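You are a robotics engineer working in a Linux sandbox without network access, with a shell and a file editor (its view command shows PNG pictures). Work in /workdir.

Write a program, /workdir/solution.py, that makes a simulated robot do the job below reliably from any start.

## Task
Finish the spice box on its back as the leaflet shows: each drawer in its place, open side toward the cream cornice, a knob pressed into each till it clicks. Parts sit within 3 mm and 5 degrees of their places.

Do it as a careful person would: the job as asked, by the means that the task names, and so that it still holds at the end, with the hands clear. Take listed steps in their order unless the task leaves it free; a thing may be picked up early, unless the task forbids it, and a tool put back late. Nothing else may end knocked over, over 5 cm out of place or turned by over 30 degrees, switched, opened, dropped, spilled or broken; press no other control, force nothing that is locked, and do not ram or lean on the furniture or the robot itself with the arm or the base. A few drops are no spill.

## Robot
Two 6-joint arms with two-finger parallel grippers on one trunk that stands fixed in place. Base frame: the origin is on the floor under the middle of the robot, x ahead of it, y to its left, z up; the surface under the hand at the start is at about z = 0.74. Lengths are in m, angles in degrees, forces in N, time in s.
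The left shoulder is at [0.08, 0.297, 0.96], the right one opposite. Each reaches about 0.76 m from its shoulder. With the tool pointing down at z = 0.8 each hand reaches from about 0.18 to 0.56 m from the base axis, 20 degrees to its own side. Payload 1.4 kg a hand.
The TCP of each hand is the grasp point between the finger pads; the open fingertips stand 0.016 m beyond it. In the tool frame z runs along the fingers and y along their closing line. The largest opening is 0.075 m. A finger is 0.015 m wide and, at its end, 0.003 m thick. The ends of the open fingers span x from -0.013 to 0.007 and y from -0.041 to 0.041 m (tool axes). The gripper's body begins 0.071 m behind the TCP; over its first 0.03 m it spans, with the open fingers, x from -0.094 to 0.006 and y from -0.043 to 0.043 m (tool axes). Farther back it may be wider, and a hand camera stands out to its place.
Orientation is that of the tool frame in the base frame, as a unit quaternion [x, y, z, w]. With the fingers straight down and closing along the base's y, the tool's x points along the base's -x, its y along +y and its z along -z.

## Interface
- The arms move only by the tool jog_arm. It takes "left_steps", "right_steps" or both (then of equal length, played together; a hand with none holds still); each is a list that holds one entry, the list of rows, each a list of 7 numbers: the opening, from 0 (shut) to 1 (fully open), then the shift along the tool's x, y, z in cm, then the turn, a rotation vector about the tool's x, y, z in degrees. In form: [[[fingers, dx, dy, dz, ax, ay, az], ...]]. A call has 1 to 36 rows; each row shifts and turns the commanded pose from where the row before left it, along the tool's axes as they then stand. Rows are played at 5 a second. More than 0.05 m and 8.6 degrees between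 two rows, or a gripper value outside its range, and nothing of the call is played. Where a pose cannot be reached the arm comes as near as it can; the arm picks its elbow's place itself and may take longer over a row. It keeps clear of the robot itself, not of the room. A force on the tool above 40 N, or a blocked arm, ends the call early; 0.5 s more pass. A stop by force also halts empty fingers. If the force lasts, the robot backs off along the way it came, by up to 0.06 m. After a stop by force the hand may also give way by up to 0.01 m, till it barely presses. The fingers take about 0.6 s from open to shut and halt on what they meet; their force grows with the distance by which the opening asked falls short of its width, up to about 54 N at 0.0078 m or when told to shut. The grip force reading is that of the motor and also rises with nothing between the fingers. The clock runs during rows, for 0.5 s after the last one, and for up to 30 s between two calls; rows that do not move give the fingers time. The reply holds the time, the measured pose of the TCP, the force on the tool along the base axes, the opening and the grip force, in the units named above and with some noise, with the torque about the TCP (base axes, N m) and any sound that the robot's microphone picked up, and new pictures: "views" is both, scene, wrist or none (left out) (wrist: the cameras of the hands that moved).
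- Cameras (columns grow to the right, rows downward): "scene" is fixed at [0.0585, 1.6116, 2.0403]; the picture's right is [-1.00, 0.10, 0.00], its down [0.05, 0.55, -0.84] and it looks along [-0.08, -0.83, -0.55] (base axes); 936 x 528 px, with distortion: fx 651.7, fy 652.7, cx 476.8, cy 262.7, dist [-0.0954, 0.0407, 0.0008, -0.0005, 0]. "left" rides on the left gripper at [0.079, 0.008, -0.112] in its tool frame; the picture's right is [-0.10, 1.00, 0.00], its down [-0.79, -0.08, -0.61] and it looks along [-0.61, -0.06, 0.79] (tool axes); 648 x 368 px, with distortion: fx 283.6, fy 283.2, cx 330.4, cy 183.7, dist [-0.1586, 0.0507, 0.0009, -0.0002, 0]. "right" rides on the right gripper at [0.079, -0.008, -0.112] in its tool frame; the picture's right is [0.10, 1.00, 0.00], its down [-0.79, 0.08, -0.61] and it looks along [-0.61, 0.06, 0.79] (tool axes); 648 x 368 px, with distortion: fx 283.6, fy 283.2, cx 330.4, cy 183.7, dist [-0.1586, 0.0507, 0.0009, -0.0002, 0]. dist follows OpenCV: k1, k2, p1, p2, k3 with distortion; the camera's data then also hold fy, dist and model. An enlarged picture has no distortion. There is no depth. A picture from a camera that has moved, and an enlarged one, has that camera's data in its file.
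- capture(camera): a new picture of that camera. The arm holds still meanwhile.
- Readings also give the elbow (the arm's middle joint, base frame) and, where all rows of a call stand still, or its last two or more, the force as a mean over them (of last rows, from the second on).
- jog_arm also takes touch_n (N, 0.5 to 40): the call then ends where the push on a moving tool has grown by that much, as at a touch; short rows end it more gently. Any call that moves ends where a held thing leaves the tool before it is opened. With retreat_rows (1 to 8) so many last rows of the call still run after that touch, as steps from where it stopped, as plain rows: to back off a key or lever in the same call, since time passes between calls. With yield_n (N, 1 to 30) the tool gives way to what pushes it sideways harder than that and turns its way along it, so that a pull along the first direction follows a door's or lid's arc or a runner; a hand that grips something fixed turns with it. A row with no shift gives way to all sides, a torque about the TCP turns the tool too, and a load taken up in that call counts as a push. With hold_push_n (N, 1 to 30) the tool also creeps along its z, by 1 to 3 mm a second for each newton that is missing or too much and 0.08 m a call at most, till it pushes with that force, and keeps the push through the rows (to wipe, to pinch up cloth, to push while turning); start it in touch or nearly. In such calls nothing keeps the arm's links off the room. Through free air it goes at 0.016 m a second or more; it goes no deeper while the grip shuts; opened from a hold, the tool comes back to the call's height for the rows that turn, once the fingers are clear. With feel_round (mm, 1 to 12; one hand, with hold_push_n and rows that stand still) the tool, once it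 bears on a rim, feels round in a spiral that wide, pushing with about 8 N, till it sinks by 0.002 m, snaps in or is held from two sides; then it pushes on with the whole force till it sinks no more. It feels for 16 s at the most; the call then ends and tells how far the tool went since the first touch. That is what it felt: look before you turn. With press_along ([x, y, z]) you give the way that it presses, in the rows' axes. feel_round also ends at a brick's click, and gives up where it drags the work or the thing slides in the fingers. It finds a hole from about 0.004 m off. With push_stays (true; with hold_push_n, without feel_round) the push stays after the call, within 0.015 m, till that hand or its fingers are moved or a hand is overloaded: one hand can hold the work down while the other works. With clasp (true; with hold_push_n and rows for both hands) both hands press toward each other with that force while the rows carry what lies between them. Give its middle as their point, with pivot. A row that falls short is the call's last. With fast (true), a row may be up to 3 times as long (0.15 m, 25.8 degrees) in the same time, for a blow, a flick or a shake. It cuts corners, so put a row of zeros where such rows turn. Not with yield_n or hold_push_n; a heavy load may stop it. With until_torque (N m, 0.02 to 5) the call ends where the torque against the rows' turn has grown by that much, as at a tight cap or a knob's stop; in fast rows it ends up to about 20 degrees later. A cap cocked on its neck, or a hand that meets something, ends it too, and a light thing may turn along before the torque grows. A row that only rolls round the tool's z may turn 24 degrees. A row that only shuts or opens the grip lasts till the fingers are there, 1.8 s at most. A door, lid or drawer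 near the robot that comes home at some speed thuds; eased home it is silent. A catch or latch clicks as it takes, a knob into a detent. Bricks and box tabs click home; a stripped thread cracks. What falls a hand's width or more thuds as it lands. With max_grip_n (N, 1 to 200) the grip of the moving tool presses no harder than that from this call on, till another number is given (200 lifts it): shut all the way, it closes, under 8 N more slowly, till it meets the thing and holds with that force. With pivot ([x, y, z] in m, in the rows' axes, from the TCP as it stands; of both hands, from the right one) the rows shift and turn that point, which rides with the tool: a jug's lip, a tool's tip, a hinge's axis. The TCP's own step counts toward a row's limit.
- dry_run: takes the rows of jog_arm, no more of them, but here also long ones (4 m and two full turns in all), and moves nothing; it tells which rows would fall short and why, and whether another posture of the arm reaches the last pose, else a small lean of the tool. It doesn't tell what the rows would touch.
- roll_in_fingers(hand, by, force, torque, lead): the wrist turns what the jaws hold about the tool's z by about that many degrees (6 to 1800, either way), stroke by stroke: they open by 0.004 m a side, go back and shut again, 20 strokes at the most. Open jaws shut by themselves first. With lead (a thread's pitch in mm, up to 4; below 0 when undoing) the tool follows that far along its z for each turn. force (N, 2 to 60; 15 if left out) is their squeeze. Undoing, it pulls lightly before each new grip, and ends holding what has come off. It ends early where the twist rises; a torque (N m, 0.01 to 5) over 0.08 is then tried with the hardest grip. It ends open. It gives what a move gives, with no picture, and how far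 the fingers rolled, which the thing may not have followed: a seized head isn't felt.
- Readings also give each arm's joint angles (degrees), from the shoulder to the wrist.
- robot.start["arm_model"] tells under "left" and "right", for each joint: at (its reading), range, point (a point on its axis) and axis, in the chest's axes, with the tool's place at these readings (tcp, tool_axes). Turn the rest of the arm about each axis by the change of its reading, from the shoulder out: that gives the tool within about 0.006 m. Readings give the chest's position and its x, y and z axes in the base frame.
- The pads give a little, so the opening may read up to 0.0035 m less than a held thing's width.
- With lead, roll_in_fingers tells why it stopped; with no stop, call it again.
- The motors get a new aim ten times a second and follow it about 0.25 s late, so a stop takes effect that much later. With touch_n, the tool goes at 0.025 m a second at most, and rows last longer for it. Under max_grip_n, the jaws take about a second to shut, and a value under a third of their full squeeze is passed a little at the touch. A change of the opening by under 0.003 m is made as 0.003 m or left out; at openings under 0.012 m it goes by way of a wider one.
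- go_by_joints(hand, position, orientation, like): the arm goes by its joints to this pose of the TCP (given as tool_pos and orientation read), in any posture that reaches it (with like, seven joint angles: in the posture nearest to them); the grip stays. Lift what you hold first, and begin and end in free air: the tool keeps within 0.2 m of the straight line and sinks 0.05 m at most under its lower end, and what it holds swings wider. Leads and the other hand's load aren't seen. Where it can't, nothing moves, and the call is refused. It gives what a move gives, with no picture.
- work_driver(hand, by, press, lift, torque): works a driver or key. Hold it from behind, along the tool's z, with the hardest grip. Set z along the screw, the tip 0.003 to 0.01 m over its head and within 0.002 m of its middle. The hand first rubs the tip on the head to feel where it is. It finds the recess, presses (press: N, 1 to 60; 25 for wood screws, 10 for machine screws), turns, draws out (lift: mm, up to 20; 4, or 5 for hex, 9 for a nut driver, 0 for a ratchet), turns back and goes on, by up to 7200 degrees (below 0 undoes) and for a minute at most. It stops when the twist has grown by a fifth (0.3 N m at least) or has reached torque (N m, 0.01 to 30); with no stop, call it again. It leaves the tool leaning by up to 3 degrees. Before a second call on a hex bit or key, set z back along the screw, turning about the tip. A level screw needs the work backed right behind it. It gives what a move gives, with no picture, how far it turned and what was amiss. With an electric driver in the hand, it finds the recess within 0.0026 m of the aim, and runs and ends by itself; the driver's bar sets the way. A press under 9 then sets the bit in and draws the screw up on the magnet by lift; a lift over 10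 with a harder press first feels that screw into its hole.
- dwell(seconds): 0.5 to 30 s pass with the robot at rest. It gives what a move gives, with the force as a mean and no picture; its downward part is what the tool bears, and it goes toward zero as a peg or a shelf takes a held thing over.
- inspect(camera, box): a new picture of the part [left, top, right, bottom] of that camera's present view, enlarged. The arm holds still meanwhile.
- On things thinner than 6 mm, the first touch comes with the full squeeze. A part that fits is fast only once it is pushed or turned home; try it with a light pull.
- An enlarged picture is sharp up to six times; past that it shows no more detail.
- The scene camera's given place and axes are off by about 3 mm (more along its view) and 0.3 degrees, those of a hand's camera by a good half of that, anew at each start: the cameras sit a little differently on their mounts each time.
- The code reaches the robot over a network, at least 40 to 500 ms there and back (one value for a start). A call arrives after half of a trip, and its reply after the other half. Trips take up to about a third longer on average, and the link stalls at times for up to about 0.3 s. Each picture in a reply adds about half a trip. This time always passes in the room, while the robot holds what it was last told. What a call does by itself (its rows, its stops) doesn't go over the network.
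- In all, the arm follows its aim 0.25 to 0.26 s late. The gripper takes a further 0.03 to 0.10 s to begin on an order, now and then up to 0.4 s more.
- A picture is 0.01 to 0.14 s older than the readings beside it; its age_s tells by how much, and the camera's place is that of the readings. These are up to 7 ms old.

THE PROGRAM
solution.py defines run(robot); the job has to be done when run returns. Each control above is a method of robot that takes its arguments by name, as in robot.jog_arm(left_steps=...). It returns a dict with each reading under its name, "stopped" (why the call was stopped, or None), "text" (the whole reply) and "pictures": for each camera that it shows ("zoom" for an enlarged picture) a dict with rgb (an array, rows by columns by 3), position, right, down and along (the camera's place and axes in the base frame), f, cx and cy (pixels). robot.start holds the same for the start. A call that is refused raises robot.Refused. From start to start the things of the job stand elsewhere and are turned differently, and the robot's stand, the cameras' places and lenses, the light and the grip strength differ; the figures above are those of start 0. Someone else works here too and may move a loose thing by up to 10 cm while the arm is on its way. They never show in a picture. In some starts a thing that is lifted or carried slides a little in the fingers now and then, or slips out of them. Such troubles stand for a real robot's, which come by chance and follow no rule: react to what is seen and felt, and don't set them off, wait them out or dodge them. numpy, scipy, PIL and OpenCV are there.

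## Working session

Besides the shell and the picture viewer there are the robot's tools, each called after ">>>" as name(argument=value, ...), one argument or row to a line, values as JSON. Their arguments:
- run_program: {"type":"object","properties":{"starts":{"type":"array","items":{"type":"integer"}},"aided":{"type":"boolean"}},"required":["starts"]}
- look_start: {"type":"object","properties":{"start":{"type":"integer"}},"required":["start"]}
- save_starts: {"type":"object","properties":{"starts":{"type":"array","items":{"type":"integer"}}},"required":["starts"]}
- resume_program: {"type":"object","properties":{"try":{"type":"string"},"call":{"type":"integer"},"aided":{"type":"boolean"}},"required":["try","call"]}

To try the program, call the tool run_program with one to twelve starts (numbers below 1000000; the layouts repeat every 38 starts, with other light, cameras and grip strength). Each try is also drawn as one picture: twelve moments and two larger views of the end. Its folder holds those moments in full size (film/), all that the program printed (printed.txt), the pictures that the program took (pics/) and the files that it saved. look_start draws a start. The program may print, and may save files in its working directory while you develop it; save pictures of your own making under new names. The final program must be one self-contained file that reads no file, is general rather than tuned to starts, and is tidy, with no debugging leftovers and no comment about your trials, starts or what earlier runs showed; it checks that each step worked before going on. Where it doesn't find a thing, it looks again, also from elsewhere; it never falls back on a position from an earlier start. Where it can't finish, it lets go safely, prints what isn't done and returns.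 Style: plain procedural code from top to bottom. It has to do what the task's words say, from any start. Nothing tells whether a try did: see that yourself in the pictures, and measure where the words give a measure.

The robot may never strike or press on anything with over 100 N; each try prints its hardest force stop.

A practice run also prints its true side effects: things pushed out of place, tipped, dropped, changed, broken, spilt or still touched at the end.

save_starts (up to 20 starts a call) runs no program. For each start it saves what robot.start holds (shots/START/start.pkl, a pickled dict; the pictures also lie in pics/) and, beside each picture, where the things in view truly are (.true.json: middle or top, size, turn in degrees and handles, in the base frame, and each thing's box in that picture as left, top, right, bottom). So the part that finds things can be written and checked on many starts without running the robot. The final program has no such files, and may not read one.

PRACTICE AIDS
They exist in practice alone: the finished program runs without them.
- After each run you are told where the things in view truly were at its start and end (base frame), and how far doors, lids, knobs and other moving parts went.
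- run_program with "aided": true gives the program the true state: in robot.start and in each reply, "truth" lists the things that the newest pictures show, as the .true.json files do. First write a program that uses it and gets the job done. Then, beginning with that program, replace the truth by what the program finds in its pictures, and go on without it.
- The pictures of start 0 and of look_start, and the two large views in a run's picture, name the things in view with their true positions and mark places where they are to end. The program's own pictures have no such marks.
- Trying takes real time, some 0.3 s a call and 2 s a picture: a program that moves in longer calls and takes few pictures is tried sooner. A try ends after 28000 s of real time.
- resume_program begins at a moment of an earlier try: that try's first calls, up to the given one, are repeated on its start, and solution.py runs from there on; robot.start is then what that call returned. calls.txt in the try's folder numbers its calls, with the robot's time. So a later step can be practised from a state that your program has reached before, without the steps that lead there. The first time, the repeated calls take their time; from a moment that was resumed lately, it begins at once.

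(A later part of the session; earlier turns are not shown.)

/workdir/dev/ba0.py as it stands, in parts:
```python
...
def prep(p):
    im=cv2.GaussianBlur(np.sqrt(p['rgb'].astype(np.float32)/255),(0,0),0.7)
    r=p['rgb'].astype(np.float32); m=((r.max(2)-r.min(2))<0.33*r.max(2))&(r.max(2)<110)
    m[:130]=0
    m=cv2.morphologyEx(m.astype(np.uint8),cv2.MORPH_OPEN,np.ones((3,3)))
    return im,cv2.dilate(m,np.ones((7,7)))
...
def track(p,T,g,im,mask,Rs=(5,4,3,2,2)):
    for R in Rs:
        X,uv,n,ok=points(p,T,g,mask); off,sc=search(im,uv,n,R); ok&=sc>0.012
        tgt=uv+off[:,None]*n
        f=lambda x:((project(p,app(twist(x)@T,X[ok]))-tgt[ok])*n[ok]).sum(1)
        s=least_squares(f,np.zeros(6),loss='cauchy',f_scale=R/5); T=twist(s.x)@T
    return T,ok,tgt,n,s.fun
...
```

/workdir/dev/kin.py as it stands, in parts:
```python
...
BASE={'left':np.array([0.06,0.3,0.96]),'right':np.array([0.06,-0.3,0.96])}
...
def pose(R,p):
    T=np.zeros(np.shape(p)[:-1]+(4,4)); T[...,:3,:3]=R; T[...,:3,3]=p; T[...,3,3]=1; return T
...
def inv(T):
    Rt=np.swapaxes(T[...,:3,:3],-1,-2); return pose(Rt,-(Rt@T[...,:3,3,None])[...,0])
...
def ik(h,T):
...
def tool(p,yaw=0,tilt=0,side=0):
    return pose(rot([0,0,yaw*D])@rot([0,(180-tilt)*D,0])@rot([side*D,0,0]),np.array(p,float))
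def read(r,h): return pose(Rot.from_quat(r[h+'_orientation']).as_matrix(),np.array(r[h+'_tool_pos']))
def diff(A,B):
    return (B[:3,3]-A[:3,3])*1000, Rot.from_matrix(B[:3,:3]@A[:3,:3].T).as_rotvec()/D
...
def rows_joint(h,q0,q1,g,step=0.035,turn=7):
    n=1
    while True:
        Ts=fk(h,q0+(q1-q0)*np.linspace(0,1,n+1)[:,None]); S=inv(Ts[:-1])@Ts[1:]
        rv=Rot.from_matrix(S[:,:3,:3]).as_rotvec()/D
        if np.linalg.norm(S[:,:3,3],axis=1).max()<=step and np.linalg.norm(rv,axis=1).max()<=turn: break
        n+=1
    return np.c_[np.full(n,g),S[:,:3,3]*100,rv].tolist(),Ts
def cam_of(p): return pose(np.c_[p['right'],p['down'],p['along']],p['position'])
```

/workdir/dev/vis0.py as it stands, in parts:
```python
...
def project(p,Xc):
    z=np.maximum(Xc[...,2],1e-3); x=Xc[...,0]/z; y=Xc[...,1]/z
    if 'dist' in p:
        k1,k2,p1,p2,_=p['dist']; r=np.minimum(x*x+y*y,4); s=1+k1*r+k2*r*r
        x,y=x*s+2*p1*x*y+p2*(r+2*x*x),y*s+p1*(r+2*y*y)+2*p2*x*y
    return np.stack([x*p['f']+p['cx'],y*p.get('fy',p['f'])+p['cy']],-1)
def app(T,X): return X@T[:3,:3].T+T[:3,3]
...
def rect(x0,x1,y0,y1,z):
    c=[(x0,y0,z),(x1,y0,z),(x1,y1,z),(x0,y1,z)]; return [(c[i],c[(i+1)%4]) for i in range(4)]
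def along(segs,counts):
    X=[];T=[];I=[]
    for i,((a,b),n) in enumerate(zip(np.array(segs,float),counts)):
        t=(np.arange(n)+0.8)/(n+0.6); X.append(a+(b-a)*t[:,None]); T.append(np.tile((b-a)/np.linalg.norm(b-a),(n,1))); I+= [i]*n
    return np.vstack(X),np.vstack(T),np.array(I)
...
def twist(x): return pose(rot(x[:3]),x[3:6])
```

View /workdir/v/a.png

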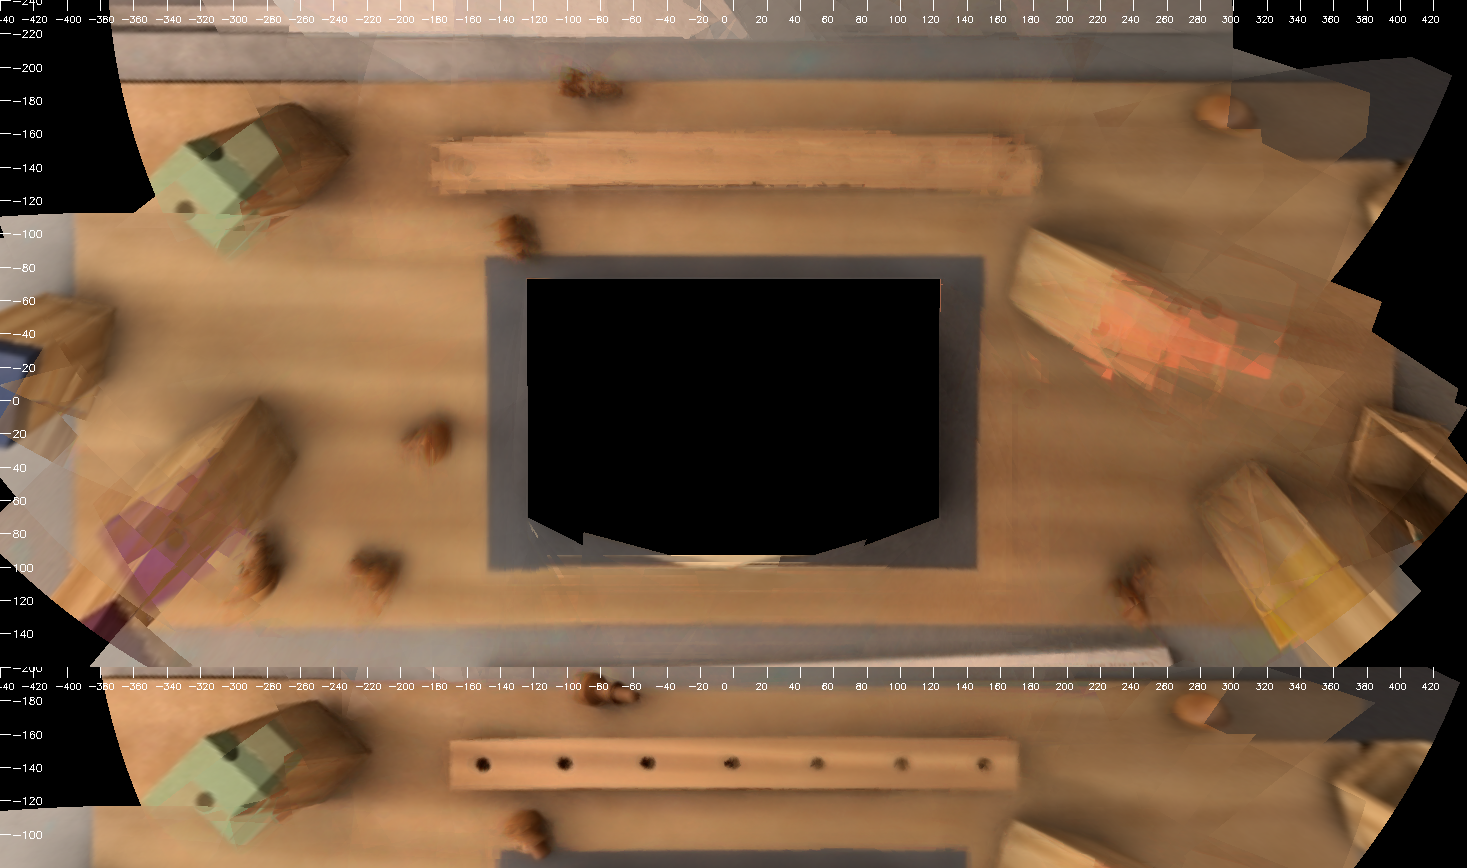

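```bash
cd /workdir/dev; cat > ba2.py <<'E'
from ba0 import *
import ba0
g,out=pickle.load(open('ba1.pkl','rb')); logs={s:pickle.load(open(f'../runs/005_start{s}/log.pkl','rb')) for s in (1,8,19)}
g.update(mx0=-87,mx1=101,my=148,mz=78,bx0=-193,bx1=135,by=397,rx=-143,rw=15,ry=170,rz=66,rp=50,hr=4,dep=77)
old=ba0.segs
def segs(g):
    S,bl=old(g); g={k:v/1000 for k,v in g.items()}
    S+=rect(g['mx0'],g['mx1'],-g['my'],g['my'],-g['mz'])+rect(g['bx0'],g['bx1'],-g['by'],g['by'],-g['mz'])+rect(g['rx']-g['rw'],g['rx']+g['rw'],-g['ry'],g['ry'],-g['rz'])
    for k in range(-3,4):
        for a in np.arange(8)*np.pi/4:
            c=np.array([g['rx']+g['hr']*np.cos(a),k*g['rp']+g['hr']*np.sin(a),-g['rz']]); t=np.array([-np.sin(a),np.cos(a),0])*1e-4
            S.append((c-t,c+t))
    return S,bl
ba0.segs=segs; n0=len(CN); CN+=[20]*12+[1]*56
keys=['W','H','dep','px','pn','pw','sx','sn','sw','ch','ct','mx0','mx1','my','mz','bx0','bx1','by','rx','rw','ry','rz','rp','hr']
pre={}
for it in range(6):
    Hh=np.zeros((len(keys),)*2); bb=np.zeros(len(keys)); qs=[]
    Xk=[along(segs({**g,k:g[k]+0.1})[0],CN)[0] for k in keys]; X0=along(segs(g)[0],CN)[0]
    for o in out:
        p=logs[o['s']][o['i']]['p']; im,mask=prep(p)
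        T,ok,tgt,n,r=track(p,o['T'],g,im,mask,Rs=(4,2.5) if it<3 else (2,)); o['T']=T; o['q']=np.mean(abs(r)<0.5); qs.append(o['q'])
        f=lambda T,X:((project(p,app(T,X[ok]))-tgt[ok])*n[ok]).sum(1)
        r=f(T,X0); w=np.sqrt(1/(1+(r/0.5)**2))
        Jp=np.array([(f(twist(e*1e-5)@T,X0)-r)/1e-5 for e in np.eye(6)]).T*w[:,None]; Jg=np.array([(f(T,X)-r)/0.1 for X in Xk]).T*w[:,None]
        Jg-=Jp@np.linalg.lstsq(Jp,Jg,rcond=None)[0]; Hh+=Jg.T@Jg; bb+=Jg.T@(r*w)
    Hh[4,4]+=1e9
    d=-np.linalg.solve(Hh,bb)*1.5
    for k,x in zip(keys,d): g[k]=round(g[k]+x,3)
    if it>3: print(np.percentile(qs,[2,10,50]),{k:round(float(g[k]),2) for k in keys},flush=True)
pickle.dump((g,out),open('ba2.pkl','wb'))
E
time python3 ba2.py
cat > err0.py <<'E'
from ba0 import *
g,out=pickle.load(open('ba2.pkl','rb'))
data={}
for s in (1,8,19):
    log=pickle.load(open(f'../runs/005_start{s}/log.pkl','rb'))
    for o in out:
        if o['s']!=s: continue
        e=log[o['i']]; e['p'].pop('rgb'); data.setdefault((s,e['h']),[]).append(dict(o,**{k:e[k] for k in('p','r','cmd','prev')}))
pickle.dump(data,open('err0.pkl','wb'))
for (s,h),L in data.items():
    print(s,h)
    for o in L[:12 if s==1 else 3]:
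        Tr=read(o['r'],h); M=inv(Tr)@cam_of(o['p']); Tt=o['B']@inv(o['T'])@inv(M); q=ik(h,Tr)[0]
        print('  %.2f'%o['q'],(q/D).round(),(ik(h,Tt)[0]-q)/D,'tcp',diff(Tr,Tt)[0],'toolrot',Tr[:3,:3].T@diff(Tr,Tt)[1])
E
python3 err0.py
```

```text
[0.47 0.73 0.88] {'W': 113.95, 'H': 59.8, 'dep': 73.39, 'px': 27.0, 'pn': 54.0, 'pw': 71.97, 'sx': 22.89, 'sn': 22.8, 'sw': 31.82, 'ch': 7.8, 'ct': 8.94, 'mx0': -88.05, 'mx1': 97.81, 'my': 147.12, 'mz': 74.27, 'bx0': -190.7, 'bx1': 131.57, 'by': 391.61, 'rx': -142.18, 'rw': 14.8, 'ry': 166.94, 'rz': 62.55, 'rp': 49.05, 'hr': 3.73}
[0.46 0.73 0.88] {'W': 113.96, 'H': 59.8, 'dep': 73.39, 'px': 27.0, 'pn': 54.0, 'pw': 71.97, 'sx': 22.89, 'sn': 22.8, 'sw': 31.82, 'ch': 7.79, 'ct': 8.95, 'mx0': -88.06, 'mx1': 97.82, 'my': 147.13, 'mz': 74.27, 'bx0': -190.7, 'bx1': 131.58, 'by': 391.62, 'rx': -142.18, 'rw': 14.81, 'ry': 166.93, 'rz': 62.55, 'rp': 49.05, 'hr': 3.73}
1 right
  0.83 [ -3.  20.  74.  80.  38. -85.] [ 1.75 -4.52  6.84 -6.35 -1.22  1.7 ] tcp [-4.74  8.52 -3.14] toolrot [ 2.24  0.71 -2.11]
  0.90 [ 42.  -0.  99.  69. -14.  42.] [ 2.23 -0.75  1.54 -3.19 -1.69  2.  ] tcp [ 1.12 11.33 -2.06] toolrot [-1.11 -2.89  0.52]
  0.88 [ 42.  -9. 105.  65. -14.  42.] [ 2.51 -0.75  1.39 -3.06 -2.04  2.12] tcp [ 1.1  11.31 -0.5 ] toolrot [-1.14 -2.96  0.47]
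  0.87 [ 62.  25.  96.  50. -39.  68.] [ 1.24  0.08  0.6  -2.4  -1.57  1.19] tcp [-0.24  9.56 -0.35] toolrot [-1.46 -2.03  1.36]
  0.86 [ 40.  12. 116.  21. -14.  29.] [ 1.94 -0.82  1.24 -2.88 -2.08  1.15] tcp [-0.92 10.02  3.78] toolrot [-0.44 -2.95  0.17]
  0.63 [ -7. -40. 135.  54.  35. -48.] [-2.71 -0.33  1.   -1.4   2.03 -3.13] tcp [ 5.23 -5.87 -0.37] toolrot [ 1.09 -1.7  -1.7 ]
  0.90 [ 54.  18.  92.  56. -15.  26.] [ 1.92 -0.29  1.33 -3.27 -1.74  1.62] tcp [-1.91 12.27 -2.55] toolrot [-0.07 -2.94  0.46]
  0.91 [28. 16. 88. 65.  7. 48.] [ 1.89 -1.76  3.   -4.44 -1.76  1.37] tcp [ 0.38  9.01 -3.34] toolrot [-1.34 -2.98 -0.8 ]
  0.87 [ 19.  18.  88.  62.  29. -52.] [ 2.19 -2.66  4.05 -5.1  -1.71  1.88] tcp [-3.02  9.99 -1.82] toolrot [ 2.51 -0.49 -1.73]
  0.85 [ 81.  -0. 116.  42. -37.  67.] [ 1.63  1.14 -0.29 -2.35 -1.97  1.13] tcp [-2.82 12.57  0.58] toolrot [-1.42 -2.06  0.88]
  0.84 [  6.  10.  96.  69.  38. -97.] [ 2.12 -3.48  4.5  -5.38 -1.48  2.16] tcp [-3.34  8.07 -1.76] toolrot [ 2.07  1.43 -2.16]
  0.47 [ 44.  20.  86.  62.  -5. -75.] [ -7.29  15.33 -32.28  23.26  11.3   -4.6 ] tcp [34.68  1.38 30.45] toolrot [-8.34 -8.41  2.7 ]
1 left
  0.86 [-23.   5.  85.  76. -20.  70.] [ 0.75  4.76 -3.76  4.82 -0.14 -1.75] tcp [ -1.27   4.29 -10.58] toolrot [ 4.89  1.88 -4.39]
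  0.91 [-47.  39.  57.  74.   8.  17.] [ 2.15  6.22 -8.74  8.53 -0.29  0.07] tcp [ 6.13 15.83 -7.07] toolrot [ 1.82  5.96 -1.25]
  0.89 [-26.  14.  89.  49. -15.  32.] [ 1.11  5.42 -5.57  6.58 -0.39 -1.18] tcp [  0.35   6.62 -13.91] toolrot [ 3.06  5.1  -3.83]
  0.88 [-43.  15.  95.  59. -10.  69.] [ 2.22  4.52 -4.28  6.   -0.31 -0.22] tcp [ 3.25 14.77 -9.06] toolrot [ 5.37  2.   -3.52]
  0.86 [-38.  30.  86.  44. -13.  29.] [ 1.68  5.06 -6.99  8.55 -0.24 -0.19] tcp [ 2.47 13.51 -8.2 ] toolrot [ 2.76  5.45 -3.23]
  0.81 [-15.  12.  96.  55. -31.  79.] [ 0.    5.04 -5.11  5.87 -0.15 -2.4 ] tcp [ -3.03   0.01 -10.48] toolrot [ 4.88  0.9  -5.4 ]
  0.94 [-64.  37.  59.  72.  11. -18.] [ 3.19  3.58 -3.78  5.96 -0.22  1.3 ] tcp [15.57 22.75 -8.98] toolrot [-2.15  5.87 -0.73]
  0.94 [-24.   5.  97.  60.  -9.  10.] [ 1.32  5.52 -4.7   5.43 -0.3  -0.93] tcp [ 1.66  5.87 -9.3 ] toolrot [ 0.97  5.86 -3.23]
  0.92 [-33.  14.  90.  61. -16. -89.] [ 2.86  4.41 -3.73  6.27 -0.4   0.78] tcp [  6.92  17.35 -13.42] toolrot [-5.87 -0.07 -3.88]
  0.60 [-58.  23.  98.  43.  31. -84.] [ 3.92  1.49 -3.5   6.9  -3.06  2.49] tcp [ 7.99 24.23 -1.32] toolrot [-5.8   2.9   1.62]
  0.53 [ -3.  17. 103.  42. -38.  52.] [ 2.25  3.91 -6.62  9.   -0.56  0.35] tcp [-1.16 13.65  2.94] toolrot [ 2.85  2.2  -5.26]
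  0.91 [-29. -41. 124.  64. -23.  17.] [ 4.18  5.95 -0.54  1.61 -2.01  1.64] tcp [  8.77   5.06 -14.11] toolrot [ 1.45  4.73 -4.53]
8 right
  0.73 [  4.  18.  76.  74.  36. -75.] [ 0.37  0.32  0.41 -0.21  0.66  3.82] tcp [-3.99  4.77 -3.28] toolrot [-0.83 -0.52  3.84]
  0.80 [ 48.   8.  90.  70. -16.  48.] [-1.23  0.36  0.73 -0.49  0.69  1.77] tcp [ 3.23 -2.56 -5.37] toolrot [0.37 0.93 2.78]
  0.84 [ 49.   0.  97.  66. -16.  49.] [-1.43  0.19  0.93 -0.62  0.89  1.54] tcp [ 3.38 -2.93 -5.41] toolrot [0.34 0.91 2.72]
8 left
  0.87 [-42.  28.  75.  66.   7.  19.] [-1.82  0.52  0.5  -2.13  1.88  1.17] tcp [  1.39 -10.38  -4.13] toolrot [-1.88 -0.76  2.78]
  0.89 [-18.  10.  93.  51. -19.  40.] [-2.75 -0.78  1.49 -2.87  2.61  0.58] tcp [  0.77 -12.04  -0.48] toolrot [-1.89 -0.13  3.57]
  0.87 [-36.   9. 103.  59. -11.  76.] [-2.78 -0.49  1.73 -3.34  1.79 -0.07] tcp [ -1.82 -12.7   -3.51] toolrot [-1.84  0.88  3.  ]
19 right
  0.85 [ -3.   9.  87.  78.  38. -85.] [ 0.96 -4.07  4.59 -4.41  0.15  1.87] tcp [-4.92  6.34  1.9 ] toolrot [ 2.45 -0.53 -1.26]
  0.91 [ 49.  -7. 105.  71. -15.  50.] [ 2.02 -1.12  0.96 -2.22 -0.33  2.92] tcp [-2.69 11.56  1.07] toolrot [-2.26 -1.71  1.66]
  0.92 [ 51. -16. 110.  69. -16.  50.] [ 2.36 -1.21  0.87 -2.   -0.62  3.12] tcp [-3.59 11.19  2.37] toolrot [-2.34 -1.69  1.63]
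19 left
  0.94 [-67.  43.  50.  75.  24. -71.] [-0.43 -0.71  1.81 -1.77  0.67  2.4 ] tcp [-1.08 -0.11 -1.87] toolrot [ 0.53 -0.82  2.51]
  0.95 [-73.  -8. 103.  62.  23. -43.] [-0.8   0.1   0.76 -1.51  1.21  1.95] tcp [ 1.09 -2.57 -2.2 ] toolrot [-0.07 -1.25  2.37]
  0.94 [-46.  -9. 139.   8. -11.  26.] [-0.99 -0.43  0.64 -1.57  1.31  2.34] tcp [ 1.9  -2.65  2.24] toolrot [-1.11 -0.78  3.29]
real	1m5.970s
user	2m6.471s
sys	0m0.839s
```

```bash
cd /workdir/dev; cat > ba3.py <<'E'
exec(open('ba2.py').read().split("keys=[")[0])
g,out=pickle.load(open('ba2.pkl','rb'))
g.update(W=116,H=61,dep=75,px=27.5,pn=55,pw=73.33,sx=23.4,sn=23.3,sw=32.5,ch=8,ct=9.1,mx0=-90,mx1=100,my=150,mz=75.6,bx0=-195,bx1=135,by=400,rx=-145,rw=15,ry=170,rz=64,rp=50,hr=3.8)
data={}
for o in out:
    e=logs[o['s']][o['i']]; p=e['p']; im,mask=prep(p); T=o['T'].copy(); T[:3,3]*=1.0194
    T,ok,tgt,n,r=track(p,T,g,im,mask,Rs=(3,2,2)); o['T']=T; o['q']=np.mean(abs(r)<0.5); o['B'][:3,3]+=[0.001,0,-0.002]
    p.pop('rgb'); data.setdefault((o['s'],e['h']),[]).append(dict(o,**{k:e[k] for k in('p','r','cmd','prev')}))
pickle.dump(data,open('err0.pkl','wb'))
E
python3 ba3.py
cat > err1.py <<'E'
from ba0 import *
data=pickle.load(open('err0.pkl','rb'))
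def torques(h,q):
    # gravity moment arms of a few point masses
    def U(q):
        a,q2,q3,q4,b,c=q; T=fk(h,q); zE=0.264*np.cos(q2); z4=zE+0.2522*np.cos(q2+q3-13.76*D); z5=z4+0.074*np.cos(q2+q3+q4)
        return 1.2*zE*0.5+1.0*(zE+z4)/2+0.45*(z4+z5)/2+0.35*z5+0.8*(app(T,np.array([-0.03,0,-0.1]))[2]-0.96)
    return np.array([-(U(q+e*1e-5)-U(q))/1e-5*9.81 for e in np.eye(6)])
for (s,h),L in data.items():
    L=[o for o in L if o['q']>0.75]
    Tr=[read(o['r'],h) for o in L]; Ms=[inv(a)@cam_of(o['p']) for a,o in zip(Tr,L)]
    M=pose(Rot.from_matrix([m[:3,:3] for m in Ms]).mean().as_matrix(),np.mean([m[:3,3] for m in Ms],0))
    Q=np.array([ik(h,cam_of(o['p'])@inv(M))[0] for o in L]); Ct=np.array([o['B']@inv(o['T']) for o in L])
    tau=np.array([torques(h,q) for q in Q]); dr=np.sign(np.array([o['cmd']-o['prev'] for o in L]))
    print('==',s,h,len(L))
    def fit(name,feats,mount=True,base=False,show=True):
        F=np.array(feats); nf=len(F)
        def res(x):
            dq=(F*x[:nf*6].reshape(nf,1,6)).sum(0)*D; m=x[nf*6:nf*6+6]; b=x[nf*6+6:]
            C=fk(h,Q+dq)@M@twist(np.r_[m[:3]*D,m[3:]/1000]); Bs=pose(np.eye(3),BASE[h]); C=Bs@twist(np.r_[b[:3]*D,b[3:]/1000])@inv(Bs)@C
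            E=inv(Ct)@C
            return np.r_[np.c_[Rot.from_matrix(E[:,:3,:3]).as_rotvec()/D/0.1,(E[:,:3,3]+E[:,:3,:3]@[0,0,.2]-[0,0,.2])*1000/0.4].ravel(),x[:nf*6]/3,m[:3]/0.2,m[3:]/2,b[:3]/(1 if base else .001),b[3:]/(3 if base else .001)]
        S=least_squares(res,np.zeros(nf*6+12),loss='soft_l1',f_scale=2); r=S.fun[:len(L)*6].reshape(-1,6)*[.1,.1,.1,.4,.4,.4]
        print(' ',name,'rms',np.sqrt((r**2).mean(0)), *( [S.x[i*6:i*6+6] for i in range(nf+2)] if show else []))
    one=np.ones_like(Q)
    fit('off',[one]); fit('off+tau',[one,tau]); fit('off+tau+dir',[one,tau,dr],show=False); fit('off+tau+dir+sg',[one,tau,dr,np.tanh(tau/0.05)]); fit('+base',[one,tau,dr,np.tanh(tau/0.05)],base=True,show=False);fit('+q',[one,tau,dr,np.tanh(tau/0.05),Q],show=False)
E
python3 err1.py
```

```text
== 1 right 26
  off rms [ 0.32  0.37  0.37  9.28 15.21  6.52] [ -2.15   8.21   4.34 -15.38  -1.23  -2.32] [ -0.26   0.77   0.76  -4.52 -48.91  35.94] [-0. -0. -0.  0. -0. -0.]
  off+tau rms [ 1.18  0.52  0.78  8.09 10.23  5.73] [ -2.24  10.91  -8.95 -14.31  -1.19  -2.35] [ 0.   -0.32  2.24  0.56  5.2   2.99] [ -1.16   0.66   0.69  -4.3  -50.46  38.13] [-0. -0. -0.  0. -0. -0.]
  off+tau+dir rms [1.49 0.53 0.88 7.32 8.43 5.4 ]
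  off+tau+dir+sg rms [1.37 0.5  0.97 7.25 9.03 5.53] [ -2.26  11.13  -9.19 -13.95  -0.98  -2.49] [-0.   -0.3   3.94  1.36  9.2   0.07] [-0.04  0.25  0.48  0.62  0.05  0.06] [ 0.   -0.14 -9.19 -0.6  -0.53  0.56] [ -1.26   0.49   0.54  -4.4  -50.22  38.22] [-0. -0. -0.  0. -0. -0.]
  +base rms [0.06 0.1  0.06 1.21 0.64 1.01]
  +q rms [0.96 0.39 0.75 6.6  8.86 4.27]
== 1 left 24
  off rms [ 0.72  0.81  0.88 14.37 27.35  9.57] [ 5.56 15.53 -5.18 -3.67  0.6   3.56] [ -0.37  -1.28  -1.29  11.48 -36.36  35.41] [-0.  0.  0.  0. -0. -0.]
  off+tau rms [ 1.72  1.09  1.06 12.75 17.51  9.26] [  6.48  22.05 -46.24  -2.83  -0.07   4.56] [ 0.   -0.71  7.52 -5.77 -1.35  6.88] [  0.01  -0.99  -0.85   7.28 -27.42  33.97] [-0. -0.  0.  0.  0. -0.]
  off+tau+dir rms [ 2.15  1.07  1.3  11.73 15.11  8.7 ]
  off+tau+dir+sg rms [ 2.19  1.13  1.27 11.5  14.52  8.81] [  6.58  12.14 -14.86 -17.1   -0.47   4.55] [-0.   -0.99  4.45 -3.71  7.26  0.19] [-0.55  0.16 -0.03  0.3  -0.3  -0.49] [  0.    13.04 -14.86  13.14  -1.48  -0.05] [  0.11  -0.7   -0.67   6.44 -25.91  28.79] [-0. -0.  0.  0.  0. -0.]
  +base rms [0.1  0.12 0.14 0.59 0.54 0.4 ]
  +q rms [ 2.21  1.37  1.37  8.97 13.58  8.  ]
== 8 right 23
  off rms [ 0.6   0.78  0.91  8.95 20.26  6.94] [ -4.87   9.8    3.1  -12.13   0.3   -1.82] [ -0.09   1.47   1.56  -6.8  -39.84  36.15] [ 0.  0. -0.  0. -0. -0.]
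  off+tau rms [ 1.64  0.81  0.88  7.72 12.36  6.67] [ -4.47  12.72 -32.19 -10.08   0.36  -1.67] [-0.   -0.33  6.15 -2.    5.59 -2.31] [ -0.58   0.89   1.2   -9.86 -43.43  39.07] [ 0.  0. -0.  0. -0. -0.]
  off+tau+dir rms [ 1.7   0.81  0.87  7.2  11.76  6.29]
  off+tau+dir+sg rms [ 1.75  0.82  0.88  7.28 13.52  5.63] [ -4.65  12.23 -10.63  -0.34   0.64  -1.73] [-0.   -0.39  4.05 -0.06  6.98 -0.2 ] [-0.55  0.    0.4   0.39  0.19 -0.36] [ -0.     1.82 -10.63 -10.48   0.27  -0.86] [ -0.94   0.72   0.96  -8.88 -41.66  35.17] [ 0.  0. -0.  0. -0. -0.]
  +base rms [0.09 0.11 0.04 0.27 0.22 0.3 ]
  +q rms [ 1.68  0.83  0.84  6.81 10.61  5.02]
== 8 left 30
  off rms [ 0.4   0.43  0.43 10.52 17.74  7.86] [  2.51   9.85   1.02 -11.97   1.36   5.46] [ -0.35  -0.61  -0.4    1.78 -47.02  41.9 ] [-0.  0.  0.  0.  0. -0.]
  off+tau rms [ 0.88  0.48  0.5   8.92 13.69  7.26] [  2.74  11.74 -14.61 -12.26   1.13   5.81] [-0.   -0.24  2.95 -0.52  2.6   3.38] [ -0.59  -0.45  -0.31   1.3  -43.88  42.48] [-0. -0.  0.  0.  0. -0.]
  off+tau+dir rms [ 1.24  0.54  0.75  7.47 11.19  6.68]
  off+tau+dir+sg rms [ 1.13  0.55  0.69  7.53 11.85  6.68] [  2.91  12.94  -5.81 -13.76   0.94   6.02] [ 0.   -0.47  2.38  1.69  5.22  0.22] [-0.39  0.32  0.1   0.55  0.03 -0.38] [-0.    0.85 -5.82  0.44 -0.41  0.17] [ -0.52  -0.3   -0.23   1.32 -43.44  40.09] [-0. -0.  0.  0.  0. -0.]
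  +base rms [0.07 0.08 0.06 0.22 0.26 0.39]
  +q rms [ 1.08  0.55  0.78  5.93 11.81  5.97]
== 19 right 25
  off rms [ 0.38  0.46  0.6  12.03 13.86  8.12] [ -3.17   7.08   7.54 -17.62   0.39  -2.26] [ -0.21   0.81   0.87  -6.64 -38.41  34.57] [-0.  0. -0.  0. -0. -0.]
  off+tau rms [ 1.23  0.6   1.13 10.38  7.71  5.31] [ -3.34   9.46 -21.54 -15.     0.26  -2.48] [-0.   -0.29  4.97 -1.33  6.36  3.44] [ -1.23   0.8    0.84  -5.35 -45.69  38.21] [ 0. -0. -0.  0. -0. -0.]
  off+tau+dir rms [1.26 0.64 1.14 9.64 7.85 5.38]
  off+tau+dir+sg rms [ 1.22  0.59  0.93 10.29  8.46  5.29] [ -3.46   8.24 -11.85 -14.01   0.43  -2.53] [-0.   -0.25  5.3  -2.1  10.02 -0.03] [-0.4   0.1   0.41  0.11  0.15 -0.18] [ -0.     0.94 -11.85  -0.25  -0.35  -0.07] [ -1.31   0.69   0.7   -4.46 -47.27  39.17] [-0. -0. -0.  0. -0. -0.]
  +base rms [0.14 0.08 0.09 0.27 0.41 0.39]
  +q rms [0.99 0.45 0.9  9.24 8.46 4.37]
== 19 left 29
  off rms [ 0.58  0.57  0.66 13.15 20.62 11.39] [  3.71   7.03   5.01 -13.35   0.55   6.33] [ -0.22  -0.9   -1.     8.9  -51.46  32.41] [-0.  0.  0.  0.  0. -0.]
  off+tau rms [ 1.69  0.67  0.93 10.3  12.2  10.51] [  4.91  10.69 -15.89 -12.4   -0.32   7.69] [-0.   -0.39  3.52  0.61  3.59  0.18] [ -0.66  -0.53  -0.49   4.05 -52.44  35.87] [-0. -0.  0.  0.  0. -0.]
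  off+tau+dir rms [ 2.03  0.8   0.95  9.29 10.93  9.3 ]
  off+tau+dir+sg rms [2.51 0.79 1.18 8.98 9.73 9.04] [  4.82  12.6   -6.06 -15.75  -0.36   7.76] [ 0.   -0.44  2.71  1.74  8.89 -0.17] [-0.41  0.07  0.07  0.76  0.06 -0.46] [ 0.   -0.94 -6.06  2.79 -0.66  0.31] [ -0.78  -0.42  -0.41   3.96 -52.21  32.46] [-0.  0.  0.  0.  0. -0.]
  +base rms [0.11 0.08 0.07 0.32 0.43 0.5 ]
  +q rms [2.06 0.79 1.02 9.37 9.69 7.28]
```

```bash
cd /workdir/dev; sed -i "s/^    L=\[o for o in L if o\['q'\]>0.75\]/    L=[dict(o,B=pose(np.eye(3),o['B'][:3,3]-60*np.array([0.001,0,-0.002])+[0.001,0,-0.002])) for o in L if o['q']>0.8]/; s/;fit('+q'.*//" err1.py; python3 err1.py | sed 's/\[[- 0.]*\]$//'
```

```text
== 1 right 23
  off rms [0.41 0.32 0.37 2.13 2.86 2.56] [ 1.3  -1.07  1.35 -2.86 -1.22  0.87] [-0.18 -0.32 -0.36  4.83 -2.06 -2.67] 
  off+tau rms [0.36 0.32 0.41 1.95 1.83 2.02] [ 1.34 -2.4   1.78 -2.7  -1.09  0.89] [ 0.    0.16 -0.1   0.4   0.65 10.92] [-0.18 -0.43 -0.46  4.65 -3.06 -1.53] 
  off+tau+dir rms [0.3  0.24 0.37 1.94 1.73 2.15]
  off+tau+dir+sg rms [0.29 0.15 0.37 2.33 1.58 2.01] [ 1.37 -2.41  1.52 -3.11 -1.22  0.92] [ 0.    0.12 -0.36  0.57 -0.06 -0.07] [-0.01 -0.09 -0.18 -0.22 -0.04 -0.09] [0.   0.28 1.52 0.42 0.02 0.54] [-0.1  -0.34 -0.38  4.71 -3.6  -1.74] 
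  +base rms [0.06 0.1  0.06 0.55 0.31 0.38]
== 1 left 23
  off rms [0.21 0.29 0.33 4.39 4.55 3.65] [ 1.61  2.91 -2.16  5.33 -0.07 -0.48] [ 0.09 -0.18 -0.26  6.06  4.77  2.25] 
  off+tau rms [0.54 0.41 0.37 3.63 3.12 2.68] [ 1.98  4.87 -5.97  5.71 -0.04 -0.08] [-0.   -0.2   0.59 -0.49 -1.66 -0.06] [ 0.09 -0.18 -0.22  3.22  4.32  1.78] 
  off+tau+dir rms [0.44 0.4  0.39 3.02 3.23 2.55]
  off+tau+dir+sg rms [0.44 0.39 0.37 2.82 3.17 2.44] [ 1.93  2.39 -2.55 -1.33 -0.07 -0.14] [ 0.   -0.18  0.38 -1.21  0.21  0.12] [-0.23 -0.04  0.09 -0.12 -0.17 -0.21] [ 0.    2.47 -2.55  7.51 -0.36 -0.38] [ 0.06 -0.12 -0.17  3.52  3.08  1.81] 
  +base rms [0.1  0.12 0.14 0.6  0.55 0.4 ]
== 8 right 15
  off rms [0.16 0.19 0.12 1.03 1.04 0.82] [-0.46  0.43 -0.11  0.9   0.26  2.43] [-0.2   0.23  0.25 -1.64 -0.72 -0.41] 
  off+tau rms [0.14 0.18 0.09 0.96 1.07 0.58] [-0.46 -0.21 -1.87  0.96  0.34  2.44] [-0.    0.06  0.29  0.56  0.58  2.38] [-0.21  0.14  0.17 -1.7  -1.73  0.86] 
  off+tau+dir rms [0.12 0.16 0.09 0.34 0.89 0.51]
  off+tau+dir+sg rms [0.12 0.16 0.09 0.31 0.88 0.51] [-0.52 -0.1  -0.92 -0.1   0.4   2.44] [-0.    0.06  0.32  0.1   0.23  0.06] [-0.15 -0.05 -0.   -0.07 -0.11 -0.05] [ 0.   -0.1  -0.92  1.06  0.03 -0.05] [-0.21  0.12  0.15 -1.54 -0.87  0.52] 
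  +base rms [0.09 0.1  0.04 0.25 0.18 0.25]
== 8 left 29
  off rms [0.37 0.21 0.33 1.25 1.99 1.75] [-0.98 -0.81  1.15 -1.62  1.03  2.21] [-0.07  0.59  0.64 -3.23  2.22  4.  ] 
  off+tau rms [0.34 0.21 0.31 0.94 1.34 1.62] [-1.03 -2.01  3.09 -1.63  1.1   2.13] [ 0.    0.14 -0.39  1.12  0.42  1.43] [-0.02  0.53  0.54 -2.67  1.09  5.1 ] 
  off+tau+dir rms [0.32 0.2  0.29 0.87 1.37 1.62]
  off+tau+dir+sg rms [0.32 0.2  0.29 0.87 1.37 1.61] [-1.05 -1.93  1.6  -1.61  1.14  2.12] [ 0.    0.12 -0.42  1.02 -0.   -0.06] [-0.05 -0.02 -0.03 -0.08 -0.13 -0.07] [-0.    0.09  1.6   0.03  0.02  0.09] [-0.08  0.53  0.54 -2.76  1.04  5.04] 
  +base rms [0.07 0.08 0.06 0.21 0.26 0.39]
== 19 right 24
  off rms [0.32 0.26 0.3  2.02 3.13 2.64] [ 0.95 -1.77  2.24 -3.37  0.16  1.62] [-0.   -0.29 -0.31  3.77  2.31 -5.51] 
  off+tau rms [0.38 0.32 0.36 1.59 1.67 2.  ] [ 0.97 -2.91  6.11 -2.99  0.29  1.58] [-0.    0.15 -0.79  0.98  1.95  7.32] [-0.17 -0.45 -0.45  4.05 -0.09 -3.84] 
  off+tau+dir rms [0.34 0.31 0.36 1.4  1.62 2.04]
  off+tau+dir+sg rms [0.36 0.26 0.34 1.52 1.75 2.05] [ 1.02 -2.76  2.46 -3.27  0.24  1.64] [-0.    0.19 -0.56  0.43  1.95  0.08] [ 0.03 -0.17 -0.16 -0.15 -0.09  0.1 ] [-0.   -0.41  2.46  0.36 -0.14  0.55] [-0.12 -0.4  -0.4   3.86  0.05 -4.16] 
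  +base rms [0.14 0.08 0.07 0.25 0.37 0.36]
== 19 left 29
  off rms [0.3  0.22 0.25 1.52 1.56 1.29] [-0.35 -0.55  0.83 -1.45  0.31  2.53] [-0.16  0.39  0.35 -1.35 -0.38 -3.08] 
  off+tau rms [0.26 0.21 0.25 1.4  1.11 1.08] [-0.41 -1.48  1.33 -1.38  0.39  2.43] [-0.    0.09 -0.11  0.72  0.69  2.42] [-0.14  0.31  0.27 -0.94 -1.62 -1.76] 
  off+tau+dir rms [0.24 0.14 0.24 1.36 0.99 1.01]
  off+tau+dir+sg rms [0.24 0.14 0.25 1.35 0.94 1.06] [-0.46 -1.5   0.48 -1.38  0.39  2.42] [ 0.    0.09 -0.06  0.51  0.29  0.04] [-0.13 -0.02 -0.02 -0.12 -0.11 -0.1 ] [0.   0.05 0.48 0.16 0.07 0.11] [-0.18  0.32  0.27 -0.8  -1.86 -1.78] 
  +base rms [0.11 0.08 0.07 0.33 0.43 0.5 ]
```

```bash
cd /workdir/dev; python3 - <<'E'
s=open('err1.py').read()
s=s[:s.index("    fit('off',[one])")]
s=s.replace("b[3:]/(3 if base else .001)","b[3:]/(15 if base else .001)").replace("b[:3]/(1 if base else .001)","b[:3]/(1 if base==1 else .001)").replace("x[:nf*6]/3","x[:nf*6]/np.repeat([3,0.5,0.2,0.2][:nf],6)")
s+="""    fit('off',[one],base=1,show=False); fit('off+tau',[one,tau],base=1,show=False); fit('t-only',[one,tau,dr],base=2,show=False);fit('off+tau+dir',[one,tau,dr],base=1); fit('+sg',[one,tau,dr,np.tanh(tau/0.05)],base=1,show=False)
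"""
open('err2.py','w').write(s)
E
python3 err2.py
```

```text
== 1 right 23
  off rms [0.24 0.17 0.15 0.94 0.57 0.72]
  off+tau rms [0.14 0.16 0.12 0.81 0.62 0.55]
  t-only rms [0.14 0.18 0.18 0.56 1.08 0.66]
  off+tau+dir rms [0.09 0.11 0.07 0.55 0.46 0.47] [ 0.18  0.3  -1.07 -2.84 -0.82  0.08] [-0.    0.1   0.16  0.15  0.65  0.08] [-0.13 -0.09 -0.03 -0.1  -0.12 -0.1 ] [ 0.09  0.15  0.09  1.03 -1.96  1.59] [  0.13  -1.19   0.02 -13.03   0.92   0.34]
  +sg rms [0.06 0.1  0.06 0.54 0.31 0.38]
== 1 left 23
  off rms [0.19 0.22 0.17 0.92 0.8  0.67]
  off+tau rms [0.17 0.19 0.17 0.83 0.83 0.62]
  t-only rms [0.15 0.11 0.18 0.73 1.22 0.4 ]
  off+tau+dir rms [0.11 0.14 0.15 0.6  0.6  0.5 ] [ 0.1   0.09  0.18  5.69 -0.67 -2.08] [-0.    0.05  0.05  0.12  0.76 -0.3 ] [-0.11 -0.1  -0.02 -0.09 -0.15 -0.12] [0.06 0.13 0.05 1.45 3.13 0.52] [-0.01 -0.86  0.01 23.23  2.48 -5.7 ]
  +sg rms [0.1  0.12 0.15 0.59 0.58 0.44]
== 8 right 15
  off rms [0.15 0.19 0.11 0.94 0.55 0.58]
  off+tau rms [0.14 0.17 0.09 0.76 0.46 0.37]
  t-only rms [0.13 0.14 0.09 0.35 0.81 0.34]
  off+tau+dir rms [0.09 0.1  0.05 0.3  0.2  0.25] [ 0.    0.22 -0.21  1.27  0.89  3.12] [ 0.    0.06 -0.04  0.53  0.56  0.05] [-0.14 -0.06 -0.01 -0.03 -0.14 -0.08] [-0.09  0.09  0.12 -1.38  0.1   0.32] [-0.06 -0.94  0.    3.8  -3.65 -3.8 ]
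  +sg rms [0.09 0.1  0.04 0.28 0.19 0.24]
== 8 left 29
  off rms [0.15 0.14 0.15 0.78 0.6  0.56]
  off+tau rms [0.12 0.12 0.14 0.63 0.55 0.42]
  t-only rms [0.2  0.11 0.15 0.69 1.56 0.46]
  off+tau+dir rms [0.07 0.09 0.07 0.28 0.29 0.4 ] [-0.22  0.4   0.15 -1.53  0.66  2.65] [ 0.    0.04 -0.01  0.36  0.49 -0.11] [-0.14 -0.05 -0.03 -0.05 -0.13 -0.1 ] [ 0.04  0.17  0.17 -0.6   1.41  5.01] [ 0.14 -1.17 -0.02 -7.15 -1.95 -0.65]
  +sg rms [0.07 0.08 0.06 0.22 0.26 0.39]
== 19 right 24
  off rms [0.14 0.18 0.17 0.67 0.65 0.71]
  off+tau rms [0.14 0.17 0.15 0.57 0.67 0.54]
  t-only rms [0.17 0.14 0.11 0.43 0.86 0.55]
  off+tau+dir rms [0.09 0.1  0.14 0.27 0.55 0.4 ] [ 0.02 -0.12 -0.17 -2.87  0.54  0.92] [0.   0.05 0.   0.32 0.52 0.07] [-0.16 -0.03 -0.04 -0.1  -0.13 -0.08] [ 0.01  0.05  0.02  0.71  0.84 -0.63] [ -0.2   -0.61   0.   -13.18  -2.07   0.31]
  +sg rms [0.14 0.08 0.07 0.26 0.38 0.37]
== 19 left 29
  off rms [0.22 0.17 0.11 0.86 0.81 0.78]
  off+tau rms [0.18 0.16 0.11 0.64 0.88 0.62]
  t-only rms [0.17 0.09 0.13 0.57 1.23 0.49]
  off+tau+dir rms [0.13 0.09 0.06 0.34 0.55 0.52] [ 0.19 -0.25 -0.05 -1.15 -0.    2.84] [ 0.    0.05  0.05  0.25  0.55 -0.01] [-0.15 -0.04 -0.01 -0.07 -0.12 -0.11] [-0.08  0.06  0.04  0.62 -0.49 -3.05] [-0.01 -0.8   0.02 -4.22 -1.89 -2.06]
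  +sg rms [0.11 0.08 0.07 0.33 0.43 0.5 ]
```

```bash
cd /workdir; cat > solution.py <<'E'
import sys; sys.path.insert(0,'/workdir/dev')
from vis0 import *
import pickle
np.set_printoptions(precision=2,suppress=True,linewidth=160)
def run(robot):
    cmd={h:ik(h,read(robot.start,h))[0] for h in BASE}; log=[]; sc=robot.start['pictures']['scene']
    def go(h,q,g=1,**k):
        rows=rows_joint(h,cmd[h],q,g)[0]+[[g,0,0,0,0,0,0]]*2
        r=robot.jog_arm(**{h+'_steps':[rows]},**k); cmd[h]=q
        if r['stopped'] or 'reach' in r['text']: print(r['text'][-400:])
        go.r=r; return r
    def zoom(c,box,tag):
        r=robot.inspect(camera=c,box=[int(b) for b in box]); log.append(dict(tag=tag,p=r['pictures']['zoom'],r={k:v for k,v in go.r.items() if k!='pictures'}))
    h='right'
    go('left',ik('left',tool([0.2,0.5,1.0],50,15))[0])
    for tag,T,g in (('y',tool([0.40,-0.5,0.9],0,0),1),('x',tool([0.40,-0.5,0.9],-90,0),1),('xc',tool([0.40,-0.5,0.9],-90,0),0),('z',tool([0.40,-0.6,0.95],-90,95),1)):
        q,room=ik(h,T); print(tag,room/D); go(h,q,g); go(h,q,g)
        u=project(sc,app(inv(cam_of(sc))@read(go.r,h),np.array([0,0,-0.11])))
        zoom('scene',[u[0]-110,u[1]-70,u[0]+110,u[1]+70],tag)
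    # close-ups
    M=inv(read(robot.start,h))@cam_of(robot.start['pictures'][h]); pc=robot.start['pictures'][h]
    for tag,X,yaw,tilt in (('blue',[0.423,-0.378,0.784],-20,10),('purple',[0.307,-0.366,0.784],-90,10),('knob',[0.481,-0.342,0.758],-20,-10)):
        T=tool([0,0,0],yaw,tilt); C=T@M; v=C[:3,:3]@np.array([0,-0.3,1]); T[:3,3]=X-0.22*v-C[:3,3]; q,room=ik(h,T); print(tag,room/D,T[:3,3]); go(h,q)
        u=project(pc,app(inv(read(go.r,h)@M),np.array(X))); zoom(h,[u[0]-110,max(0,u[1]-70),u[0]+110,u[1]+70],tag)
    # servo test
    rng=np.random.default_rng(0); band=np.array([0.4,1.5,1.5,0.9,0.8,0.9])*D
    go(h,ik(h,tool([0.45,-0.2,0.95],10,20))[0])
    for k in range(6):
        qs=ik(h,tool(np.array([0.45,-0.2,0.95])+rng.normal(size=3)*0.004,10,20))[0]
        for i in range(5):
            q=ik(h,read(go.r,h))[0]; e=qs-q; lag=cmd[h]-q
            print(k,i,'e',e/D,'lag',lag/D)
            s=np.sign(e); go(h,np.where(abs(e)<0.08*D,cmd[h],np.where(lag*s>band*0.8,cmd[h]+e,qs+s*band*0.8)))
    pickle.dump(log,open('log.pkl','wb'))
E
```

```text
(no output)
```

>>> run_program(
  starts=[2],
)

```text
start 2: the program ran to its end; ended at 84 s after 50 calls; force stops 0; side effects: none; picture: runs/006_start2/film.png
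truly, at the start (base frame, m): blue spice drawer middle [0.423, -0.378, 0.784], turned 137.0 degrees; teal spice drawer middle [0.526, 0.136, 0.784], turned 100.0 degrees; green spice drawer middle [0.373, -0.261, 0.784], turned -179.0 degrees; yellow spice drawer middle [0.543, 0.274, 0.784], turned -47.0 degrees; purple spice drawer middle [0.307, -0.366, 0.784], turned 2.0 degrees; orange spice drawer middle [0.393, 0.294, 0.784], turned 145.0 degrees; cream spice drawer middle [0.454, 0.405, 0.78], turned 125.0 degrees; wooden peg knob middle [0.508, 0.388, 0.756], turned 56.0 degrees; wooden peg knob middle [0.377, -0.208, 0.758], turned 138.0 degrees; wooden peg knob middle [0.293, 0.127, 0.758], turned 106.0 degrees; wooden peg knob middle [0.425, -0.233, 0.758], turned -136.0 degrees; wooden peg knob middle [0.495, -0.192, 0.758], turned -42.0 degrees; wooden peg knob middle [0.481, -0.342, 0.758], turned -100.0 degrees; wooden peg knob middle [0.422, 0.136, 0.758], turned 43.0 degrees; spice box middle [0.478, -0.028, 0.791], turned -90.0 degrees; spice box work board middle [0.435, -0.028, 0.75], turned -90.0 degrees
truly, at the end (base frame, m): blue spice drawer middle [0.423, -0.378, 0.784], turned 137.0 degrees; teal spice drawer middle [0.526, 0.136, 0.784], turned 100.0 degrees; green spice drawer middle [0.373, -0.261, 0.784], turned -179.0 degrees; yellow spice drawer middle [0.543, 0.274, 0.784], turned -47.0 degrees; purple spice drawer middle [0.307, -0.366, 0.784], turned 2.0 degrees; orange spice drawer middle [0.393, 0.294, 0.784], turned 145.0 degrees; cream spice drawer middle [0.454, 0.405, 0.78], turned 125.0 degrees; wooden peg knob middle [0.508, 0.388, 0.756], turned 56.0 degrees; wooden peg knob middle [0.377, -0.208, 0.758], turned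 138.0 degrees; wooden peg knob middle [0.293, 0.127, 0.758], turned 106.0 degrees; wooden peg knob middle [0.425, -0.233, 0.758], turned -136.0 degrees; wooden peg knob middle [0.495, -0.192, 0.758], turned -42.0 degrees; wooden peg knob middle [0.481, -0.342, 0.758], turned -100.0 degrees; wooden peg knob middle [0.422, 0.136, 0.758], turned 43.0 degrees; spice box middle [0.478, -0.028, 0.791], turned -90.0 degrees; spice box work board middle [0.435, -0.028, 0.75], turned -90.0 degrees
7    9.81 -16.81] lag [ -3.4   -5.77  14.03  -6.42   9.17 -16.09]
0 4 e [-1.82  0.33 -4.17  1.78  3.64 -2.32] lag [ -5.21  -5.44   9.86  -4.64  12.81 -18.41]
1 0 e [ 0.92 -3.44  9.06 -2.5   0.16  1.42] lag [ -4.06  -2.14   7.48  -1.49  12.89 -16.78]
1 1 e [ -3.69  -3.32   4.67  -2.6   -0.97 -16.07] lag [ -3.37  -5.47  12.14  -4.08  11.92 -15.35]
1 2 e [-1.72 -1.1  -0.44 -2.35 10.54 -3.53] lag [ -5.09  -6.57  11.7   -6.43   9.9  -18.88]
1 3 e [-0.64  0.73  9.59  1.22  7.51  4.2 ] lag [ -5.73  -5.84   8.39  -5.2   17.41 -14.68]
1 4 e [  1.31  -1.17  -1.78   0.25  -6.79 -18.12] lag [ -4.42   0.03   6.62   0.97  10.62 -17.4 ]
2 0 e [-2.81 -3.26 12.58 -8.02 11.02  1.03] lag [ -3.16  -5.91  12.4   -6.65  10.61 -16.99]
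2 1 e [ -1.63  -0.06  -2.42   2.1    2.77 -16.16] lag [ -4.78  -5.98   9.98  -4.55  13.38 -15.44]
2 2 e [-0.49  0.39  9.24 -2.36  2.09 -1.26] lag [ -5.28  -5.52   8.04  -1.64  15.47 -16.7 ]
2 3 e [ 1.44 -2.34 -0.36 -0.71 -4.3  -0.89] lag [ -3.84  -1.14   7.68  -2.35  11.18 -17.59]
2 4 e [-3.32 -5.08 15.09 -4.63 12.03  1.93] lag [ -3.    -6.28  13.89  -6.97  11.39 -15.66]
3 0 e [ -2.39  -2.05  -1.18   2.46   1.92 -16.85] lag [ -4.88  -5.68   9.78  -4.22  13.14 -15.64]
3 1 e [-0.99  1.1   7.9  -1.16  1.76 -1.22] lag [ -5.86  -4.58   6.7   -0.44  14.89 -16.86]
3 2 e [ 1.3  -1.23 -0.32 -1.19 -3.37 -1.35] lag [ -4.56  -0.03   6.38  -1.91  11.53 -18.21]
3 3 e [-3.75 -4.52 13.47 -4.69 11.83  1.98] lag [ -3.43  -5.72  12.27  -6.6   11.19 -16.23]
3 4 e [ -1.99   0.21  -3.16   2.93   2.23 -16.84] lag [ -5.42  -5.5    9.11  -3.67  13.41 -16.12]
4 0 e [ 1.72 -3.8  10.28 -3.1  -0.49 -0.49] lag [ -4.09  -1.89   6.95  -0.98  13.06 -16.98]
4 1 e [-4.06 -3.69  6.22 -5.15  9.94 -0.21] lag [ -3.74  -5.58  13.17  -6.13   9.3  -17.19]
4 2 e [-1.69  0.04 -3.42  1.51  3.91 -0.28] lag [ -5.43  -5.53   9.75  -4.62  13.21 -17.47]
4 3 e [-0.38  0.15  8.98 -2.06  2.56  0.38] lag [ -5.82  -5.43   7.78  -1.34  15.77 -17.09]
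4 4 e [  1.22  -1.82  -0.92  -0.29  -4.15 -17.91] lag [ -4.6   -0.62   6.86  -1.63  11.62 -17.19]
5 0 e [-4.16 -3.56 10.71 -3.46 12.17  0.37] lag [ -3.41  -5.98  11.99  -6.33  11.38 -16.42]
5 1 e [ -2.     0.4   -2.54   2.52   2.44 -16.56] lag [ -5.41  -5.58   9.45  -3.82  13.82 -15.84]
5 2 e [ 1.37 -2.7   7.65 -1.38 -0.86 -1.15] lag [ -4.04  -1.5    6.45  -0.66  12.96 -16.99]
5 3 e [-3.89 -3.87  7.13 -5.57  9.85 -0.83] lag [ -3.57  -5.38  13.58  -6.29   9.21 -17.82]
5 4 e [-1.73 -0.24 -3.93  1.87  3.87 -0.46] lag [ -5.3   -5.61   9.65  -4.42  13.08 -18.28]
```

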